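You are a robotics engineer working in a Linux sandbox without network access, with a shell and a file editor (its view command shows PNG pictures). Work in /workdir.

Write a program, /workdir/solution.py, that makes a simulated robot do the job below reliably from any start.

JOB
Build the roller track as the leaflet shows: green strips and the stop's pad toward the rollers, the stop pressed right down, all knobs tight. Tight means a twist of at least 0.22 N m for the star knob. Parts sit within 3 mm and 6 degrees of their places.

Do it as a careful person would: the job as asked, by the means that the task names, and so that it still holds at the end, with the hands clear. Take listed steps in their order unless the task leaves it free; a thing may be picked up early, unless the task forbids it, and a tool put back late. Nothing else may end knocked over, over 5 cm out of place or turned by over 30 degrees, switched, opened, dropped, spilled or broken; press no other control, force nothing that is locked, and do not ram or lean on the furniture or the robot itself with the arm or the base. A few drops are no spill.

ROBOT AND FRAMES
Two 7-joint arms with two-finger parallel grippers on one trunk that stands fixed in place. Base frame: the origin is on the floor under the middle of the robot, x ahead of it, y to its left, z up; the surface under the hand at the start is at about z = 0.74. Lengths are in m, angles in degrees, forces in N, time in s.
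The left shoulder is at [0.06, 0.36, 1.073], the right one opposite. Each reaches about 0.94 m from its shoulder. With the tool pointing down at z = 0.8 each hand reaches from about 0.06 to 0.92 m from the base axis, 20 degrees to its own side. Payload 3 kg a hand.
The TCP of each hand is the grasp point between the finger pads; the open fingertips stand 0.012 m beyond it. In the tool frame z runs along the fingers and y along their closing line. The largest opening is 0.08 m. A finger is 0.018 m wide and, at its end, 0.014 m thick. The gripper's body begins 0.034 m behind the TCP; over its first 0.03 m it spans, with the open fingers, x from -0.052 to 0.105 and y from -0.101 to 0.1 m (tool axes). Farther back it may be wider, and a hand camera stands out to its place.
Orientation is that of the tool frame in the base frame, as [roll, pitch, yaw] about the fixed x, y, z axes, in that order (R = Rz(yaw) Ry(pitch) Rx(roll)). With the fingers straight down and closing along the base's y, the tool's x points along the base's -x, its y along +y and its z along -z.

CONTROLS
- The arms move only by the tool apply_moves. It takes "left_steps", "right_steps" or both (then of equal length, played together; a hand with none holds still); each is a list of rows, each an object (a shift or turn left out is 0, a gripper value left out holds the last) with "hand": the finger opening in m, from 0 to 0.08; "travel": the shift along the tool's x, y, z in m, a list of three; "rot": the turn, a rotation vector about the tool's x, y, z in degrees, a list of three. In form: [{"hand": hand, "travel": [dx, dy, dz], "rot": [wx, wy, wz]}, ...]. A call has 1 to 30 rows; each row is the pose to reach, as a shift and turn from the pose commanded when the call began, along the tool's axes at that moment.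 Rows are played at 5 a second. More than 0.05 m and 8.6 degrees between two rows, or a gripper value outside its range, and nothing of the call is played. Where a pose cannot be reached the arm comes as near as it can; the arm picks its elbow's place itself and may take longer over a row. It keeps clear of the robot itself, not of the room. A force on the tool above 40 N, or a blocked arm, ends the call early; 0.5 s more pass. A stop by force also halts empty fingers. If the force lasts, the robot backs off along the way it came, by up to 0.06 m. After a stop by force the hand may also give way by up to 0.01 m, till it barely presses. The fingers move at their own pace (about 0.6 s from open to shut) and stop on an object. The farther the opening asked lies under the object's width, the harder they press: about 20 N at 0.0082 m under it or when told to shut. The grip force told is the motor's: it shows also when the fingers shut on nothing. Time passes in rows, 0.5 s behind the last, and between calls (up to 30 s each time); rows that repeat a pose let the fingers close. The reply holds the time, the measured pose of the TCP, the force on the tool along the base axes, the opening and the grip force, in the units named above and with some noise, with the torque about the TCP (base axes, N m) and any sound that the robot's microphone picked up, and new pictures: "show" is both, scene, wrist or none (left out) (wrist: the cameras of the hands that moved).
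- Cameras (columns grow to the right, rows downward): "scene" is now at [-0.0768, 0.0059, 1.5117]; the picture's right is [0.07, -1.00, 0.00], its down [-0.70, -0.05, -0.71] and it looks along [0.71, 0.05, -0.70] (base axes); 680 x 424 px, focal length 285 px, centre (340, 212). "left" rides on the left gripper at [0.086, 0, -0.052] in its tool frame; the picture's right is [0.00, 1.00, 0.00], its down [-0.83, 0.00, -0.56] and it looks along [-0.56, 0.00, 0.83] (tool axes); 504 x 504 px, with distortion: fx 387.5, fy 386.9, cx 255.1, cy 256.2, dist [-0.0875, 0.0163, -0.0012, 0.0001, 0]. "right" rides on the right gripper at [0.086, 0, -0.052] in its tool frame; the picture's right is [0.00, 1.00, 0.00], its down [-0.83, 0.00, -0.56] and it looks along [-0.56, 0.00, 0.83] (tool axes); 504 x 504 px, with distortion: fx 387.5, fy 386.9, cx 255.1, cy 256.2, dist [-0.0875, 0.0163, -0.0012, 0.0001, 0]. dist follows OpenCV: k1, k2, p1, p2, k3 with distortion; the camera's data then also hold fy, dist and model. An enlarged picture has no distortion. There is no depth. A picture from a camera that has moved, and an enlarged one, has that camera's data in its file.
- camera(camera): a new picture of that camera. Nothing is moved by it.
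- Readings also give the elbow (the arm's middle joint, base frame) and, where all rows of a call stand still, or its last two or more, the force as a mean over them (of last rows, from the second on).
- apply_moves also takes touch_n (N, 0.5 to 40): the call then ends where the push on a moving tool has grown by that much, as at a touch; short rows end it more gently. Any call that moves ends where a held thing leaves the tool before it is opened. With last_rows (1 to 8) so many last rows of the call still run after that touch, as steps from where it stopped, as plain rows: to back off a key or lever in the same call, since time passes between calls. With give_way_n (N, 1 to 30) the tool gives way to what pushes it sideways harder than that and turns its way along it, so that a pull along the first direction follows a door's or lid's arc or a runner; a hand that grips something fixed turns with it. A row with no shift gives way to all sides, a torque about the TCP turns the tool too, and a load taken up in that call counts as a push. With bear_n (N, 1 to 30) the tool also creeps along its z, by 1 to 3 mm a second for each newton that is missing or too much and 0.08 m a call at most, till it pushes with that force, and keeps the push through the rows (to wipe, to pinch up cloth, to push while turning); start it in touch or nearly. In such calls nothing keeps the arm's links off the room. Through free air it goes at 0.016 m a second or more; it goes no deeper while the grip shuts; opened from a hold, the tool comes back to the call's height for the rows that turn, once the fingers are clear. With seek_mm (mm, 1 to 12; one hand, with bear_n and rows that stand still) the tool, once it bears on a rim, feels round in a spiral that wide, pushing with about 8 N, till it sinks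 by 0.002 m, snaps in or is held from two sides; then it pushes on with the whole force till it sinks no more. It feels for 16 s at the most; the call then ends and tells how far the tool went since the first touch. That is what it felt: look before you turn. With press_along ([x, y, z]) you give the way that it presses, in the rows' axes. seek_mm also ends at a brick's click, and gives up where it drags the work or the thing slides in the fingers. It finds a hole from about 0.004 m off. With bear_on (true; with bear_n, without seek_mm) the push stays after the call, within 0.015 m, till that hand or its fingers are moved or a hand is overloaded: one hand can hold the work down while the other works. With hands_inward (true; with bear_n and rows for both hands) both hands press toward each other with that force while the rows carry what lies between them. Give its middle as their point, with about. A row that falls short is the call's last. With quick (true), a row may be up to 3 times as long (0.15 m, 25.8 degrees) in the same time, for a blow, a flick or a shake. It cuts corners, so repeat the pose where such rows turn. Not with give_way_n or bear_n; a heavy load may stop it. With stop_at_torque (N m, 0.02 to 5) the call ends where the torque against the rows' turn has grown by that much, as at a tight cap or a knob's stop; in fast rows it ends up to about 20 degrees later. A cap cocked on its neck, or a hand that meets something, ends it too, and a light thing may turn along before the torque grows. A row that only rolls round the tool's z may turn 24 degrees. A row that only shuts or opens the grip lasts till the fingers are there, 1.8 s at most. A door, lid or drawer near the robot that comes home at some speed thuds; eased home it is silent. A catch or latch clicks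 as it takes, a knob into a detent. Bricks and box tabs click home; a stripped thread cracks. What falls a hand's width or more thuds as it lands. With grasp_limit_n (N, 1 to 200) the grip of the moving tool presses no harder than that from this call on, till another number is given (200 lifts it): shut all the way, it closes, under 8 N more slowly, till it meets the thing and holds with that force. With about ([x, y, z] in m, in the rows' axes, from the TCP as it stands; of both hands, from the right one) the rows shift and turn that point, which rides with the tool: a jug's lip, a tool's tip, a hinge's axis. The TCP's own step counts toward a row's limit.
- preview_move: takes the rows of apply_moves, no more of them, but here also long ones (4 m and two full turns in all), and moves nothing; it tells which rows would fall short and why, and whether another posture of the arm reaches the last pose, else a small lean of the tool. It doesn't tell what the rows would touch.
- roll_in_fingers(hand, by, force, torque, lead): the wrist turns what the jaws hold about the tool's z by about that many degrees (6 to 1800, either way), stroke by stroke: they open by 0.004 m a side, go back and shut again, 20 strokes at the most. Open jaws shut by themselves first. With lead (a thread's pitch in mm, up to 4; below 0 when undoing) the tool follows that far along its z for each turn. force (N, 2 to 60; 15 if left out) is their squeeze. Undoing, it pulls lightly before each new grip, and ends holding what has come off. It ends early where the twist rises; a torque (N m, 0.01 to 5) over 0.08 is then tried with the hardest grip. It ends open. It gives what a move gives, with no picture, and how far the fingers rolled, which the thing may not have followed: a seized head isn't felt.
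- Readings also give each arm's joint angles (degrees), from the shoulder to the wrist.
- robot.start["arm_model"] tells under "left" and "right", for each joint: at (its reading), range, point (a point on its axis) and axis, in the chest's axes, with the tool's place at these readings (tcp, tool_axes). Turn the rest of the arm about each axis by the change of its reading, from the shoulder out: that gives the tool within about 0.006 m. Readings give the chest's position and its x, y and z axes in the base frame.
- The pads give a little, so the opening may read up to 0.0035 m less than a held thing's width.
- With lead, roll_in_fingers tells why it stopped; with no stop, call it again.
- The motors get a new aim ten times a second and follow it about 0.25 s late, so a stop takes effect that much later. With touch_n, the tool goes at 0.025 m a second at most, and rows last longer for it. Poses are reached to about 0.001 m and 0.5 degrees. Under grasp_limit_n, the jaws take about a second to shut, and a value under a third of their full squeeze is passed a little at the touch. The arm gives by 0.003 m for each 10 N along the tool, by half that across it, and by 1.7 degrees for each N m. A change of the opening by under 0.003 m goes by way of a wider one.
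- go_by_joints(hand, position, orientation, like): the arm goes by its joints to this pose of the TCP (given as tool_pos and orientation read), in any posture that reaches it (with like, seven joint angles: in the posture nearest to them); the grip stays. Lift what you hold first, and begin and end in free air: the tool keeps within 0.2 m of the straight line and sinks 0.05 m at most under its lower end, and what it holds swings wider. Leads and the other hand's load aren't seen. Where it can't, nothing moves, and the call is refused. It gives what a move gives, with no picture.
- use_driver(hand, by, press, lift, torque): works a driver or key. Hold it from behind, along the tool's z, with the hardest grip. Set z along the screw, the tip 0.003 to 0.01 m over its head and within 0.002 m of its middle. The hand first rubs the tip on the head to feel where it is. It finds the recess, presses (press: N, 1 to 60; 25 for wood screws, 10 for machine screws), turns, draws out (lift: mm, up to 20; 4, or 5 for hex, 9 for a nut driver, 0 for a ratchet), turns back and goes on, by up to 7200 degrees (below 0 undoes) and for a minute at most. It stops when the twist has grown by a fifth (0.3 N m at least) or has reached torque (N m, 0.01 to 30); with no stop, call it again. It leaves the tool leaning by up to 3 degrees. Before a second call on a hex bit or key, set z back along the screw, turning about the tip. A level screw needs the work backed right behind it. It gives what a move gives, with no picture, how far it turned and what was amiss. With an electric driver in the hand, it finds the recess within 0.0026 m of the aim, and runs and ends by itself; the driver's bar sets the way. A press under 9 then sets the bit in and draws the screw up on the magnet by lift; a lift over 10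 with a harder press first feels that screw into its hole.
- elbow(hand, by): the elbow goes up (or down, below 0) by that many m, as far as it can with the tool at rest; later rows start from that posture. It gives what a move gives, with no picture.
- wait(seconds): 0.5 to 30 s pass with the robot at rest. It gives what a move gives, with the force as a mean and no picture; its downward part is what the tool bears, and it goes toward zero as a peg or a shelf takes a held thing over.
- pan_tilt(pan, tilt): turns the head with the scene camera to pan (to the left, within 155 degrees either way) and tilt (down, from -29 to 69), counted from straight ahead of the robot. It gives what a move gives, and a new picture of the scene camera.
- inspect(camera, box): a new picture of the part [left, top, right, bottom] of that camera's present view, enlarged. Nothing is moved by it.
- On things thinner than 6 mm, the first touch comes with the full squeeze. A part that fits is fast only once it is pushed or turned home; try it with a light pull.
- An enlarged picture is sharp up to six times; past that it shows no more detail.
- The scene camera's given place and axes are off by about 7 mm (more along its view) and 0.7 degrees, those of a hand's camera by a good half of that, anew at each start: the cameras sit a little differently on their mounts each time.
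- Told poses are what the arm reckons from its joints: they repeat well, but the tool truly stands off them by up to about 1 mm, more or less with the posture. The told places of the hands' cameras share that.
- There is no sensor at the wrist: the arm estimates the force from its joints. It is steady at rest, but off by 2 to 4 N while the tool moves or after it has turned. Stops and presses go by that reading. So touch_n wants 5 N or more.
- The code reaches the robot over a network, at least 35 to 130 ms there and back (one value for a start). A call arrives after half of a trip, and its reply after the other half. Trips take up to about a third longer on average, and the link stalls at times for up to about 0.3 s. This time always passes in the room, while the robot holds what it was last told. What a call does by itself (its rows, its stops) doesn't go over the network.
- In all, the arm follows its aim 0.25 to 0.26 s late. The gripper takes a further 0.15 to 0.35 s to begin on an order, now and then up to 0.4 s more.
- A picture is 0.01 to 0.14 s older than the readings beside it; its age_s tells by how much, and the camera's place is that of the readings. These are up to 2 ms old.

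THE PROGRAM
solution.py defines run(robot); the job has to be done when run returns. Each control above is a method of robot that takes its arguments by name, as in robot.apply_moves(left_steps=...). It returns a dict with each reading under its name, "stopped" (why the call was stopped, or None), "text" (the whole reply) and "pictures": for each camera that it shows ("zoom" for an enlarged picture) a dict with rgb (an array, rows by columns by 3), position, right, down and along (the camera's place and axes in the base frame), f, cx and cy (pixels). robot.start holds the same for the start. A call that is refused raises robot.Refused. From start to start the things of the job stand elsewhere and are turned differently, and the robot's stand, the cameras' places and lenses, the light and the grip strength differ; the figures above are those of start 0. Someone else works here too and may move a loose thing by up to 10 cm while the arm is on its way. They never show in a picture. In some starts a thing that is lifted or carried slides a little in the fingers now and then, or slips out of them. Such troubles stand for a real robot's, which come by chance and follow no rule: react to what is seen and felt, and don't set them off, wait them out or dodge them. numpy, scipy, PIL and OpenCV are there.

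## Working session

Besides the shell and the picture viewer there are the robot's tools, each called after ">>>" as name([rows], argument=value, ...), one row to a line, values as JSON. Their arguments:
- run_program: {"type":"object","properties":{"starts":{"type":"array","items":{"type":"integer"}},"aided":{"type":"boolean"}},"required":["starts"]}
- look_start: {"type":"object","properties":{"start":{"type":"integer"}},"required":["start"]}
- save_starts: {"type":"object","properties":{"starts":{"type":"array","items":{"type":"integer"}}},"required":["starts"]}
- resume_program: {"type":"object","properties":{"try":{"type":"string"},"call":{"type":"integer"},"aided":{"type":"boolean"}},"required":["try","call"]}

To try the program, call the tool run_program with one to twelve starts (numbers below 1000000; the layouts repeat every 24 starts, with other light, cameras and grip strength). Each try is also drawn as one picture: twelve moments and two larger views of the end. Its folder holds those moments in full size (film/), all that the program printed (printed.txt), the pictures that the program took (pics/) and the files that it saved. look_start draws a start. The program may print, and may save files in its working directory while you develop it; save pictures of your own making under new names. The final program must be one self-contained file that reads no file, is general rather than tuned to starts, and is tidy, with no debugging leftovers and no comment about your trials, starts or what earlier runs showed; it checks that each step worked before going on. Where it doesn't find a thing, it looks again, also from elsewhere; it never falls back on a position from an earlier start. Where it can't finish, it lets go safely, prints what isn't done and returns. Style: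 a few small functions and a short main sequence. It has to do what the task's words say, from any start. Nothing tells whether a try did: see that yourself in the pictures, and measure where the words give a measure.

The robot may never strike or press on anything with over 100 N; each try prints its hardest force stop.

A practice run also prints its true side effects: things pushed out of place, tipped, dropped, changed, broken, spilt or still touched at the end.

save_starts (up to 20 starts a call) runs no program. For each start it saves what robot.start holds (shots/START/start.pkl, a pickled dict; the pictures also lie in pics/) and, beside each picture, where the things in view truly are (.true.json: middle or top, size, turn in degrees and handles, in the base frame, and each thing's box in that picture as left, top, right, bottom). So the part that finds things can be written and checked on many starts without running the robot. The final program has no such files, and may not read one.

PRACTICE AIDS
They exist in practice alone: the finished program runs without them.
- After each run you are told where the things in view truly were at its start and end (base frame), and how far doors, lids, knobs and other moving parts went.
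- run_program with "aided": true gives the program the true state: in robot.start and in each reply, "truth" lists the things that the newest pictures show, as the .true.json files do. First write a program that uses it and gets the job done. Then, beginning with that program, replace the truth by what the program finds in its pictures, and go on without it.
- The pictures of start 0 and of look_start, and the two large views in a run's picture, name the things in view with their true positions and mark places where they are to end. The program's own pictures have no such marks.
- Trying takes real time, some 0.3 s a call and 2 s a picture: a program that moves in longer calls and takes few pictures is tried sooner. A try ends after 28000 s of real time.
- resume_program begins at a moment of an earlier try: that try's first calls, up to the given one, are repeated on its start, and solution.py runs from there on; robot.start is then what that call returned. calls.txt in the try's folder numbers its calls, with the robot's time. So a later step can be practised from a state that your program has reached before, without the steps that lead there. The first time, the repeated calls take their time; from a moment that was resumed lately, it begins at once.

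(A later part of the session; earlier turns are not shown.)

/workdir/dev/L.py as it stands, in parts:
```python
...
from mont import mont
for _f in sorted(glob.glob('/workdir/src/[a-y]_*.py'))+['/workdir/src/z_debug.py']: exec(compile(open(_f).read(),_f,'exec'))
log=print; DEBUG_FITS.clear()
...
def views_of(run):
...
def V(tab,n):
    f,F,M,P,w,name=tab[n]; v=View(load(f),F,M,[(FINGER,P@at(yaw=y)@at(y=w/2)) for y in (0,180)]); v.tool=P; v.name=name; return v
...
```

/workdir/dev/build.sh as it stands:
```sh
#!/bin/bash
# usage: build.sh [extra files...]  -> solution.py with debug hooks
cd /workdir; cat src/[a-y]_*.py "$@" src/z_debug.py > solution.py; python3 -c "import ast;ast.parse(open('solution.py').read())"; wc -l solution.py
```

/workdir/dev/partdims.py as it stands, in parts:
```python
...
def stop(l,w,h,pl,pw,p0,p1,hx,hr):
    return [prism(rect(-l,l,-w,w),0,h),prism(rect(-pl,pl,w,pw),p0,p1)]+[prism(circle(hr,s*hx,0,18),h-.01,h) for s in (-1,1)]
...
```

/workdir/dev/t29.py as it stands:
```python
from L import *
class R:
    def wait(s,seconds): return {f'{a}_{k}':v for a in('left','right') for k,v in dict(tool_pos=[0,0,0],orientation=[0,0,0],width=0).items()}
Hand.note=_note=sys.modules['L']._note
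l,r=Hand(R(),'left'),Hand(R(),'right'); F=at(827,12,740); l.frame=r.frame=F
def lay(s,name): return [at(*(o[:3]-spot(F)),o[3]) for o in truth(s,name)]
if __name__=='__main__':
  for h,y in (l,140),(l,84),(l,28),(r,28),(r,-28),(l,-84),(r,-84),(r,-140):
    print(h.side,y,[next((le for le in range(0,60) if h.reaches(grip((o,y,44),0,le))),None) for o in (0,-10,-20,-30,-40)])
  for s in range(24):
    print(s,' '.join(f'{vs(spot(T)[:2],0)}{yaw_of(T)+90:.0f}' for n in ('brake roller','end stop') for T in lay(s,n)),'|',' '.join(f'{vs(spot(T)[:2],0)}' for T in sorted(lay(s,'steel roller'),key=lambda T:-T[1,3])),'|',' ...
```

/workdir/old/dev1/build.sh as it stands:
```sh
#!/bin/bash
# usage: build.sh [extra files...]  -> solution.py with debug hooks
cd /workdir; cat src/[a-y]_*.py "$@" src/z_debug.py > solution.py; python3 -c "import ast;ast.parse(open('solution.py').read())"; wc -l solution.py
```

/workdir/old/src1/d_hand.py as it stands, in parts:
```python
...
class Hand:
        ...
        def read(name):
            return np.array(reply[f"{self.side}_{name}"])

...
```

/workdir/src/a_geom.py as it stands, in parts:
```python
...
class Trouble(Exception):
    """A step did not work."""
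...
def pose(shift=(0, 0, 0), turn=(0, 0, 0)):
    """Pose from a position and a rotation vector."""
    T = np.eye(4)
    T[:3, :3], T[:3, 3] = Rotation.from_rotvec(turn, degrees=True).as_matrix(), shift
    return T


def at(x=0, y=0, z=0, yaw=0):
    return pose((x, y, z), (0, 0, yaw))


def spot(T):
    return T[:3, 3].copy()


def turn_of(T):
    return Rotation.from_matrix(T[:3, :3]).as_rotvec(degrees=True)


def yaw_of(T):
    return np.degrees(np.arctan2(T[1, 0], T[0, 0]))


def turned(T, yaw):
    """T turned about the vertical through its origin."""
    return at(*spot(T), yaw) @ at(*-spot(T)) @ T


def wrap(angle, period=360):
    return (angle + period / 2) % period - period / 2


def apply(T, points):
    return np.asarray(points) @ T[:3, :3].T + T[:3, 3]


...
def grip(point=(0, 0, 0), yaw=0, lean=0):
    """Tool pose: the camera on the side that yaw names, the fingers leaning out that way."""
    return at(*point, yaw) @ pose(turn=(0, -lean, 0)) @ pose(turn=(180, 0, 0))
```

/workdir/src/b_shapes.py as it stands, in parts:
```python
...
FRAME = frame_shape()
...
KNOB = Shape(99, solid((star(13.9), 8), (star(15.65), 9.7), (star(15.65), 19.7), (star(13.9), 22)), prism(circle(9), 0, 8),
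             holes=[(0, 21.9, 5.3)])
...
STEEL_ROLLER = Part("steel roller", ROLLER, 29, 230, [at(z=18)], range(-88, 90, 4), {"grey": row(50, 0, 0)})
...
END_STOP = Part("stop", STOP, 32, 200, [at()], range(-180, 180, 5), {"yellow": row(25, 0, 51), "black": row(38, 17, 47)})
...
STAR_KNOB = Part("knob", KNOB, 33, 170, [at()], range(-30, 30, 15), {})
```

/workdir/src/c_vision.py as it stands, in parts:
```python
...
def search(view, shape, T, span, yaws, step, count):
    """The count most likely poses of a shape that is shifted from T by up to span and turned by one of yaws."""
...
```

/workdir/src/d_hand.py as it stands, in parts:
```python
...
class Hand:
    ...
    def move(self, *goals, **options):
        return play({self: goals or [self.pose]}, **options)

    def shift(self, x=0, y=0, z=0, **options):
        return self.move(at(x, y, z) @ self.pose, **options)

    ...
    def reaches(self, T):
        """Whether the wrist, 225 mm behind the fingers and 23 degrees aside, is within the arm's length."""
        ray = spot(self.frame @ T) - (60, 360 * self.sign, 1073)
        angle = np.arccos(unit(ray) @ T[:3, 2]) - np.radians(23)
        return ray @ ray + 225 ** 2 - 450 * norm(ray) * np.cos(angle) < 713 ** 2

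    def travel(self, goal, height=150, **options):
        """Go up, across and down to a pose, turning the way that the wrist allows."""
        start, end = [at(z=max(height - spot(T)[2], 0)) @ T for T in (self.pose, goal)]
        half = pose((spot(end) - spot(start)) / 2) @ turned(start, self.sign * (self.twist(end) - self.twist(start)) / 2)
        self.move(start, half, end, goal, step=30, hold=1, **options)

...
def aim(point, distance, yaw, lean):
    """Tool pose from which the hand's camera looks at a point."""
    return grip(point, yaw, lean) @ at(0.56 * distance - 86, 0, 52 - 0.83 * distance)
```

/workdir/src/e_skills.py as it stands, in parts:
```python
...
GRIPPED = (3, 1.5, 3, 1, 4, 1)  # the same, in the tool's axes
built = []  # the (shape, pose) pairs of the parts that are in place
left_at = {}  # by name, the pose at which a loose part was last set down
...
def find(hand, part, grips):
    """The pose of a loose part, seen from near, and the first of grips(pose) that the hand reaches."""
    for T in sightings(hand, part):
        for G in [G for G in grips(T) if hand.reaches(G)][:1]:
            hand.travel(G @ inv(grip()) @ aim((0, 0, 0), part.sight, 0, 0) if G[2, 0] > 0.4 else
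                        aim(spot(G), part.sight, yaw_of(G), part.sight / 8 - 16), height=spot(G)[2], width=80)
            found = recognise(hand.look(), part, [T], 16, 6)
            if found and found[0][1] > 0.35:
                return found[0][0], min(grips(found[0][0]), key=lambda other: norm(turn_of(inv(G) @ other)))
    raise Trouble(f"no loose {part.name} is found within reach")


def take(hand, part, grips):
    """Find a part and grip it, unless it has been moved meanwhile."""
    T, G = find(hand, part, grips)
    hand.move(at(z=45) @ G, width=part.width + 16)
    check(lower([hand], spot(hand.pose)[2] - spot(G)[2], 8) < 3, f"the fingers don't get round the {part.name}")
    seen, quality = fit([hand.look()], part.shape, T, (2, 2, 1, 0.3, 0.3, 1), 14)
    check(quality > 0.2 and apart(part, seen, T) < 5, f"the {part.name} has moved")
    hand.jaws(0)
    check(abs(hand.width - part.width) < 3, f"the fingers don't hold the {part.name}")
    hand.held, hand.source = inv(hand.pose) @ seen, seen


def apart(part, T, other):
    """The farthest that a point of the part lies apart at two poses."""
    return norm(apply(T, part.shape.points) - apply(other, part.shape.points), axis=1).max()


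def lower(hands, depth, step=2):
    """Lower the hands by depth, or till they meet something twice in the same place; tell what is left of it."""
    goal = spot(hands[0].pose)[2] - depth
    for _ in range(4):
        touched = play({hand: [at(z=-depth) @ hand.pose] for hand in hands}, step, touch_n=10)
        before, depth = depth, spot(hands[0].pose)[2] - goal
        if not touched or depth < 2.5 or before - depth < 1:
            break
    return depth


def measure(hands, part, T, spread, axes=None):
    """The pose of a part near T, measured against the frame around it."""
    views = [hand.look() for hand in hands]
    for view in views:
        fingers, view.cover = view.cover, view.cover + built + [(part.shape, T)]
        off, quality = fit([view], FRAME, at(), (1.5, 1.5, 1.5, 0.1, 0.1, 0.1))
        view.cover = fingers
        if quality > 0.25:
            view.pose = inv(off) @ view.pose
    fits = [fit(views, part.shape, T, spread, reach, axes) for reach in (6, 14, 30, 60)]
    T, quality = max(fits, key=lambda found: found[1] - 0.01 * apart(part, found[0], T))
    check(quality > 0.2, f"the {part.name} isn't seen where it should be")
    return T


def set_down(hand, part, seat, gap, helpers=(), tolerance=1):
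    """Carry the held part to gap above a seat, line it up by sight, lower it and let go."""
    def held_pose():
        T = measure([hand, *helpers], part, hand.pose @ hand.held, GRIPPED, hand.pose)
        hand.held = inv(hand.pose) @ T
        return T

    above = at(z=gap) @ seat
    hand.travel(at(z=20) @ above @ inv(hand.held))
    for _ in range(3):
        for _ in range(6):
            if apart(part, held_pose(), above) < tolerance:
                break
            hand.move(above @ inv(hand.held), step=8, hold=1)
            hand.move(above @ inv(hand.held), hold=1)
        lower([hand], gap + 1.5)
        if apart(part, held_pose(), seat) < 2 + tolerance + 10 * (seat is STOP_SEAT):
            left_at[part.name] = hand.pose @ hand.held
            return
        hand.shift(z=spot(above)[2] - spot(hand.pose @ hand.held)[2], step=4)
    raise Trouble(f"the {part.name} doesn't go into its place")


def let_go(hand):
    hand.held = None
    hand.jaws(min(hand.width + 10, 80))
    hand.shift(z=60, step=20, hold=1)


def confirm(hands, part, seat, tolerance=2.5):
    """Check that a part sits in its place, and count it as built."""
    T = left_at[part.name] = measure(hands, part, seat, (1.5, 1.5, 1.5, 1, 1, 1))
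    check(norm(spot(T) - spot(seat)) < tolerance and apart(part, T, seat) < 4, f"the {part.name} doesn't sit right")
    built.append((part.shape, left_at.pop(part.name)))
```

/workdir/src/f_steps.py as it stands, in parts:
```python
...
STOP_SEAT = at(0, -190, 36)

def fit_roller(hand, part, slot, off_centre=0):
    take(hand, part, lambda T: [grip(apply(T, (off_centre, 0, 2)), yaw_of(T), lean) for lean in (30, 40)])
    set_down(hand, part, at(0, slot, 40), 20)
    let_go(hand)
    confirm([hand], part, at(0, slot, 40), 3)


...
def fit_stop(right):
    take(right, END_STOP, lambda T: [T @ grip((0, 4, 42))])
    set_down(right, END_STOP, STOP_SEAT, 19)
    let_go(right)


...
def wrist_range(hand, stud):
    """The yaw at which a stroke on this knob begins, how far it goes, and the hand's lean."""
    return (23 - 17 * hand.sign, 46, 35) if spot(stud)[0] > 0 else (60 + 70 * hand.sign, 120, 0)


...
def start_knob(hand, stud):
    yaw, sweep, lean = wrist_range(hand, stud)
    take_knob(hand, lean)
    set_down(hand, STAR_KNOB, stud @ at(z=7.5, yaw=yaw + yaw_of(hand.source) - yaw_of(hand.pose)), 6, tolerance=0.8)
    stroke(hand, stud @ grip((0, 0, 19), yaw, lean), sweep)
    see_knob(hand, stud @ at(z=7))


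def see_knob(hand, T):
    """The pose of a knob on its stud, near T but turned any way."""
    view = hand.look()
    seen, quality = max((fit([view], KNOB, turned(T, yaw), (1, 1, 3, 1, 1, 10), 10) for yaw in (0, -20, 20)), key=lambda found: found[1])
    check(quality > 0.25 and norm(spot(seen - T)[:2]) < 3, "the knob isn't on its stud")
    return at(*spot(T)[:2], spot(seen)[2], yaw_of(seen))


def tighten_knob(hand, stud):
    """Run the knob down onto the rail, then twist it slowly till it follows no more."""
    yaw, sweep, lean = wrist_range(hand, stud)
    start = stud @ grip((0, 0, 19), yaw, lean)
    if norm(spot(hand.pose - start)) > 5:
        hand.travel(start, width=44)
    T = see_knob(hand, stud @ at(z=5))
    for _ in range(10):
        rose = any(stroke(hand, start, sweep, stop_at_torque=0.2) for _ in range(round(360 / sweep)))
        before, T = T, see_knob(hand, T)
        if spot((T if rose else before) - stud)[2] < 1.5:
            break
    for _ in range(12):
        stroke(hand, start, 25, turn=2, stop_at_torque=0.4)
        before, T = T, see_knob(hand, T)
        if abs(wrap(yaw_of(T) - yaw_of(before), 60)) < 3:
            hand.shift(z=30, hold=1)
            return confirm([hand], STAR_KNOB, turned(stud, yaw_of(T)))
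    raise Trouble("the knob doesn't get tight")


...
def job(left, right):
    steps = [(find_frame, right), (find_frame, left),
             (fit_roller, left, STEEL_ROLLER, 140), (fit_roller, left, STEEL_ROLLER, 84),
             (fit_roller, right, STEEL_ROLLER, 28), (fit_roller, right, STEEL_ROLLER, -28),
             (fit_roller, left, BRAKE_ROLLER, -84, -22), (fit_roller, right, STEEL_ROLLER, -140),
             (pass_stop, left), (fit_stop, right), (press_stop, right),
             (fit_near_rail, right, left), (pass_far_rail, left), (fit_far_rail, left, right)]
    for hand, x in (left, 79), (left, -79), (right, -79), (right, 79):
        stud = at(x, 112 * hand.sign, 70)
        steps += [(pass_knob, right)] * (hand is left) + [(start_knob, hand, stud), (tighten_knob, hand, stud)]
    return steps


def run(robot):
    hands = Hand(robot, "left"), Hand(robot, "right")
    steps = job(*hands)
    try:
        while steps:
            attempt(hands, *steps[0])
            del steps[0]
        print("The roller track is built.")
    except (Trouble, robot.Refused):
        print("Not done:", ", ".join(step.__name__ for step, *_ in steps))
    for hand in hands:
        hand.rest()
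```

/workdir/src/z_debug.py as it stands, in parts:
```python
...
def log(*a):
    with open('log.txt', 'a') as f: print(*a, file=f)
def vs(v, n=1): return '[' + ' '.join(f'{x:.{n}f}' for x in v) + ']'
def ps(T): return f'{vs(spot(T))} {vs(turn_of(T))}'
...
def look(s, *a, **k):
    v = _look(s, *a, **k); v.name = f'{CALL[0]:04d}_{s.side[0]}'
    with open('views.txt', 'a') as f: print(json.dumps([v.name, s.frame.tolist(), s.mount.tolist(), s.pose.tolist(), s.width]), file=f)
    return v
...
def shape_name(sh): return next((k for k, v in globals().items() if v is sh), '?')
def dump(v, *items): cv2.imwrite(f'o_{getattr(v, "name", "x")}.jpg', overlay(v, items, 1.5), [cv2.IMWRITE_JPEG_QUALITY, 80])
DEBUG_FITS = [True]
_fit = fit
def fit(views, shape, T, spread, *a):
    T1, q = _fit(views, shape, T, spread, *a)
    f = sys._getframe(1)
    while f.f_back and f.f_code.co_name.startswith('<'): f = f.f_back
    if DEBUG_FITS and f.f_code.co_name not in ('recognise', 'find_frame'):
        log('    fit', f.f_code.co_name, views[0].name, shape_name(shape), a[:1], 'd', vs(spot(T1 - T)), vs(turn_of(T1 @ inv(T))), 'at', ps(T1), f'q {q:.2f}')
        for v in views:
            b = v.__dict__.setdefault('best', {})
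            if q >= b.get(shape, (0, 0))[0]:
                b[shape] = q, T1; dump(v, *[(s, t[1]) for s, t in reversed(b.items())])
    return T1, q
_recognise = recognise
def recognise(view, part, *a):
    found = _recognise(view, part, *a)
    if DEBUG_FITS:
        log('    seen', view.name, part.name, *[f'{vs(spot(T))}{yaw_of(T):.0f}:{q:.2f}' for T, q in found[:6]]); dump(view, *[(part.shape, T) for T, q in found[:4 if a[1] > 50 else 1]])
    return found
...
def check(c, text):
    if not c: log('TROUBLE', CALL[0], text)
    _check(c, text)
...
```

View /workdir/tmp/a.png

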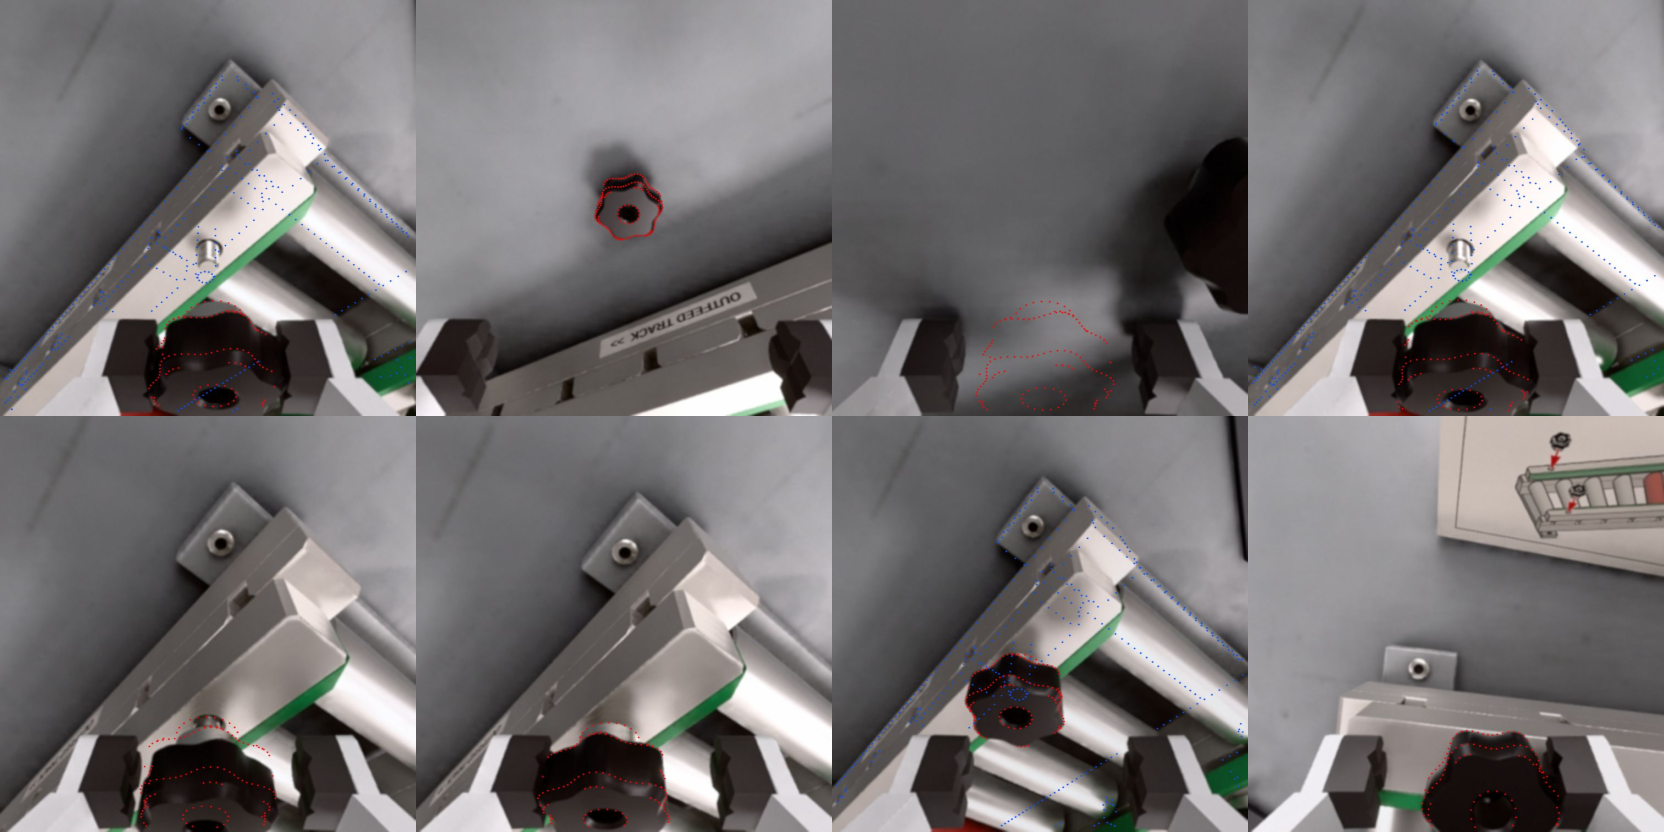

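```bash
cd /workdir && python3 - <<'E'
import re
def sub(f,a,b):
    s=open(f).read(); assert a in s,a; open(f,'w').write(s.replace(a,b))
def redef(f,name,new):
    s=open(f).read(); m=re.search(rf'^def {name}\(.*?(?=^\S|\Z)',s,re.S|re.M); assert m,name
    m=re.search(rf'^def {name}\(.*\n(?:(?: .*)?\n)*',s,re.M); open(f,'w').write(s[:m.start()]+(new.strip('\n')+'\n\n\n' if new else '')+s[m.end():])
open('dev/ed.py','w').write('''import re,glob
def _find(a):
    fs=[f for f in glob.glob('/workdir/src/[a-y]_*.py') if a in open(f).read()]; assert len(fs)==1,(a,fs); return fs[0]
def sub(a,b):
    f=_find(a); s=open(f).read(); open(f,'w').write(s.replace(a,b))
def redef(name,new):
    f=_find(f'\\ndef {name}('); s=open(f).read(); m=re.search(rf'^def {name}\\(.*\\n(?:(?: .*)?\\n)*',s,re.M)
    open(f,'w').write((s[:m.start()]+(new.strip('\\n')+'\\n\\n\\n' if new else '')+s[m.end():]).rstrip('\\n')+'\\n')
''')
E
cd dev && python3 - <<'E'
from ed import *
redef('apart','''
def apart(part, T, other):
    """The farthest that a point of the part lies apart at two poses; height, which is seen less well, counts less."""
    return norm((apply(T, part.shape.points) - apply(other, part.shape.points)) * (1, 1, 0.4), axis=1).max()


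def refit(views, part, T, spread, axes):
    """Fit a part near T; as long as no fit is good, begin anew from poses ever farther off."""
    fits = []
    for x in np.random.default_rng(0).normal(size=(40, 6)) * np.outer(np.linspace(0, 2, 40), spread):
        fits += [fit(views, part.shape, axes @ pose(x[:3], x[3:]) @ inv(axes) @ T, spread, reach, axes) for reach in (7, 24)]
        best, quality = max(fits, key=lambda found: found[1] - 0.003 * apart(part, found[0], T))
        if quality > 0.5 - 0.004 * len(fits):
            break
    check(quality > 0.22, f"the {part.name} isn't seen where it should be")
    return best
''')
sub('''    fits = [fit(views, part.shape, T, spread, reach, axes) for reach in (6, 14, 30, 60)]
    T, quality = max(fits, key=lambda found: found[1] - 0.01 * apart(part, found[0], T))
    check(quality > 0.2, f"the {part.name} isn't seen where it should be")
    return T
''','''    return refit(views, part, T, spread, at(*spot(T)) if axes is None else axes)
''')
sub('''    seen, quality = fit([hand.look()], part.shape, T, (2, 2, 1, 0.3, 0.3, 1), 14)
    check(quality > 0.2 and apart(part, seen, T) < 5, f"the {part.name} has moved")
''','''    seen = refit([hand.look()], part, T, (2, 2, 1, 0.3, 0.3, 1), T)
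    check(apart(part, seen, T) < 5, f"the {part.name} has moved")
''')
sub('- spot(G)[2], 8) < 3,','- spot(G)[2], 8) < 3.5,')
sub('def lower(hands, depth, step=2):','def lower(hands, depth, step=2, push=10):')
sub('step, touch_n=10)\n        before','step, touch_n=push)\n        before')
redef('set_down','''
def set_down(hand, part, seat, gap, helpers=(), tolerance=1.2, push=10):
    """Carry the held part to gap above a seat, line it up by sight and lower it."""
    def off(goal):
        check(abs(hand.width - part.width) < 4, f"the {part.name} has slipped out")
        T = measure([hand, *helpers], part, hand.pose @ hand.held, GRIPPED, hand.pose)
        hand.held = inv(hand.pose) @ T
        return apart(part, T, goal)

    above = at(z=gap) @ seat
    hand.travel(at(z=20) @ above @ inv(hand.held))
    for _ in range(3):
        for _ in range(6):
            if off(above) < tolerance:
                break
            hand.move(above @ inv(hand.held), step=8, hold=1)
        lower([hand], gap + 1.5, push=push)
        if off(seat) < 2 + tolerance:
            left_at[part.name] = hand.pose @ hand.held
            return
        hand.shift(z=spot(above)[2] - spot(hand.pose @ hand.held)[2], step=4)
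    raise Trouble(f"the {part.name} doesn't go into its place")
''')
redef('fit_roller','''
def fit_roller(hand, part, slot):
    """The hand leans no more than its reach demands, so that its wide body clears the frame and the stop."""
    seat = at(0, slot, 40)
    holds = [pose(turn=(-hand.sign * (lean - 8) / 4.5, 0, 0)) @ grip((-lean, 0, 2.5), 0, lean) for lean in range(8, 40, 2)]
    take(hand, part, lambda T: [T @ G for G in holds if hand.reaches(at(x=4) @ seat @ G)])
    set_down(hand, part, seat, 20)
    let_go(hand)
    confirm([hand], part, seat, 3)
''')
sub('set_down(right, END_STOP, STOP_SEAT, 19)','set_down(right, END_STOP, at(z=3) @ STOP_SEAT, 16, push=16)')
sub('''(fit_roller, left, STEEL_ROLLER, 140), (fit_roller, left, STEEL_ROLLER, 84),''','''(fit_roller, left, STEEL_ROLLER, 84), (fit_roller, left, STEEL_ROLLER, 140),''')
sub('BRAKE_ROLLER, -84, -22)','BRAKE_ROLLER, -84)')
sub('(60 + 70 * hand.sign, 120, 0)','(75 + 70 * hand.sign, 150, 0)')
redef('stroke','''
def stroke(hand, start, angle):
    """Grip the knob, turn it clockwise, let go and go back."""
    hand.move(hand.pose, turned(hand.pose, -angle), width=0, stop_at_torque=0.5)
    hand.held = None
    hand.move(width=46)
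    hand.move(start)
''')
sub('''    see_knob(hand, stud @ at(z=7))
''','''    see_knob(hand, stud @ at(z=7))
''')
redef('see_knob','''
def see_knob(hand, T):
    """The pose of a knob on its stud, near T but turned any way."""
    seen = refit([hand.look()], STAR_KNOB, T, (0.7, 0.7, 3, 0.5, 0.5, 20), T)
    check(norm(spot(seen - T)[:2]) < 3, "the knob isn't on its stud")
    return at(*spot(T)[:2], spot(seen)[2], yaw_of(seen))
''')
redef('tighten_knob','''
def tighten_knob(hand, stud):
    """Turn the knob till it is down on the rail and, twice running, stays behind the fingers at their hardest grip."""
    yaw, sweep, lean = wrist_range(hand, stud)
    start = stud @ grip((0, 0, 19), yaw, lean)
    if norm(spot(hand.pose - start)) > 5:
        hand.travel(start, width=46)
    T, stayed = see_knob(hand, stud @ at(z=4)), 0
    for _ in range(3600 // sweep):
        angle = 30 if stayed else sweep
        stroke(hand, start, angle)
        before, T = T, see_knob(hand, turned(T, -angle))
        stayed = stayed + 1 if abs(wrap(yaw_of(T) - yaw_of(before), 60)) < 4 else 0
        if stayed == 2:
            break
    check(stayed == 2 and spot(T - stud)[2] < 2, "the knob isn't down and tight")
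    built.append((KNOB, T))
    hand.shift(z=40)
''')
sub('''                return found[0][0], min(grips(found[0][0]), key=lambda other: norm(turn_of(inv(G) @ other)))''','''                return found[0][0], min(grips(found[0][0]), key=lambda other: norm(turn_of(inv(G) @ other)))''')
sub('''            hand.travel(G @ inv(grip()) @ aim((0, 0, 0), part.sight, 0, 0) if G[2, 0] > 0.4 else
                        aim(spot(G), part.sight, yaw_of(G), part.sight / 8 - 16), height=spot(G)[2], width=80)
''','''            lean = max(np.degrees(np.arcsin(G[2, 0])), part.sight / 8 - 16)
            hand.travel(aim(spot(G), part.sight, yaw_of(G), lean), height=0, width=80)
''')
s=open('/workdir/src/z_debug.py').read()
i=s.index('_fit = fit'); j=s.index('_recognise = recognise')
s=s[:i]+'''_fit = fit
FITS = []
def fit(views, shape, T, spread, *a):
    T1, q = _fit(views, shape, T, spread, *a); FITS.append((T1, q))
    if shape is FRAME: views[0].F = T1, q
    return T1, q
_refit = refit
def refit(views, part, T, *a):
    FITS.clear(); T1 = None; t = time.process_time()
    try:
        T1 = _refit(views, part, T, *a); return T1
    finally:
        T1, q = next((f for f in FITS if f[0] is T1), max(FITS, key=lambda f: f[1]))
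        log('    fit', sys._getframe(1).f_code.co_name, views[0].name, shape_name(part.shape), f'n{len(FITS)}', 'd', vs(spot(T1 - T)), vs(turn_of(T1 @ inv(T))), 'at', ps(T1), f'q {q:.2f}', *[f'F{vs(spot(v.F[0]))}{v.F[1]:.2f}' for v in views if hasattr(v, 'F')])
        if DEBUG_FITS:
            for v in views: dump(v, (part.shape, T1))
'''+s[j:]
open('/workdir/src/z_debug.py','w').write(s)
E
cat > lb <<'E'
#!/usr/bin/env python3
# brief log: lb RUN first_call last_call [x: no moves]
import sys,re,glob
a,b=int(sys.argv[2]),int(sys.argv[3]); call=0; moves=len(sys.argv)<5
for l in open(glob.glob(f'/workdir/runs/{sys.argv[1]}')[0]+'/log.txt'):
    m=re.search(r'#(\d+)|(\d{4})_[lr]|call (\d+)',l)
    if m: call=int(next(g for g in m.groups() if g))
    if not a<=call<=b: continue
    l=re.sub(r' +',' ',l.rstrip()); l=re.sub(r'-0\.0\b','0',l); l=re.sub(r'\.0\b','',l)
    if l.startswith(' fit'): print(l.replace(' fit measure','  m').replace(' fit ','  ')[:170])
    elif l.startswith(' #'):
        if moves or 'TOUCH' in l or 'stopped' in l: print(re.sub(r' q \[.*?\]| M \[.*?\]|yaw |lean ','',l)[:170] if 'Q' not in sys.argv[0] else re.sub('yaw |lean ','',l)[:220])
    else: print(l[:135])
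E
cd ..; dev/build.sh; cd dev; cat > t30.py <<'E'
from t29 import *
for h,y in (l,140),(l,84),(r,28),(r,-28),(l,-84),(r,-140):
    print(h.side,y,next(lean for lean in range(8,40,2) if h.reaches(at(4,y,40)@pose(turn=(-h.sign * (lean - 8) / 4.5, 0, 0)) @ grip((-lean, 0, 2.5), 0, lean))))
tab=views_of('/workdir/runs/023_start3'); print(len(tab),[n for n in tab if n>600])
for n,T in (669,at(-79,112,74)),(673,at(-79,112,74)),(898,at(-79,-112,74)),(902,at(-79,-112,74)),(463,at(79,112,74)),(469,at(79,112,74)),(525,at(79,112,74)):
    if n in tab: t=time.time(); refit([V(tab,n)],STAR_KNOB,T,(0.7, 0.7, 3, 0.5, 0.5, 20), T); print(time.time()-t)
E
python3 t30.py
```

```text
846 solution.py
left 140 8
left 84 8
right 28 20
right -28 14
left -84 26
right -140 8
209 [603, 606, 609, 616, 618, 620, 623, 628, 630, 633, 636, 643, 645, 648, 651, 654, 657, 660, 663, 665, 668, 669, 673, 677, 680, 683, 686, 689, 692, 695, 698, 707, 710, 713, 716, 719, 722, 725, 728, 730, 734, 737, 742, 745, 748, 751, 754, 760, 763, 769, 772, 775, 778, 781, 784, 787, 789, 793, 795, 798, 801, 804, 806, 809, 810, 813, 820, 825, 832, 835, 842, 845, 852, 855, 858, 861, 864, 867, 870, 873, 876, 879, 882, 885, 888, 891, 894, 898, 902, 906]
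    fit <module> 0669_l KNOB n4 d [0.2 -0.5 2.8] [0.0 -0.1 -6.7] at [-78.8 111.5 76.8] [0.0 -0.1 -6.7] q 0.50
0.11046218872070312
    fit <module> 0673_l KNOB n14 d [0.0 -0.5 2.9] [0.3 -0.2 18.5] at [-79.0 111.5 76.9] [0.3 -0.2 18.5] q 0.45
0.2931234836578369
    fit <module> 0898_r KNOB n8 d [-0.1 -0.5 -3.1] [0.2 -0.1 24.4] at [-79.1 -112.5 70.9] [0.2 -0.1 24.4] q 0.51
0.15963506698608398
    fit <module> 0902_r KNOB n8 d [-0.1 -0.5 -3.0] [0.2 -0.1 24.6] at [-79.1 -112.5 71.0] [0.2 -0.1 24.6] q 0.52
0.1659865379333496
    fit <module> 0463_l KNOB n2 d [-0.1 -0.2 -2.6] [0.0 0.0 -1.2] at [78.9 111.8 71.4] [0.0 0.0 -1.2] q 0.53
0.057621002197265625
    fit <module> 0469_l KNOB n44 d [-0.3 -0.5 -1.0] [-0.6 0.0 35.3] at [78.7 111.5 73.0] [-0.6 0.0 35.3] q 0.33
0.8536281585693359
    fit <module> 0525_l KNOB n26 d [0.0 -0.3 -0.1] [0.1 0.0 12.7] at [79.0 111.7 73.9] [0.1 0.0 12.7] q 0.40
0.48650360107421875
```

```bash
cd /workdir && sed -i 's/spot(T - stud)\[2\] < 2, "the knob/spot(T - stud)[2] < 3.5, "the knob/' src/f_steps.py && python3 - <<'E'
import sys; sys.path.insert(0,'/workdir/dev')
from ed import *
sub('''print("Not done:", ", ".join(step.__name__ for step, *_ in steps))''','''print("Not done:", ", ".join(dict.fromkeys(step.__name__ for step, *_ in steps)))''')
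E
dev/build.sh
```

```text
846 solution.py
```

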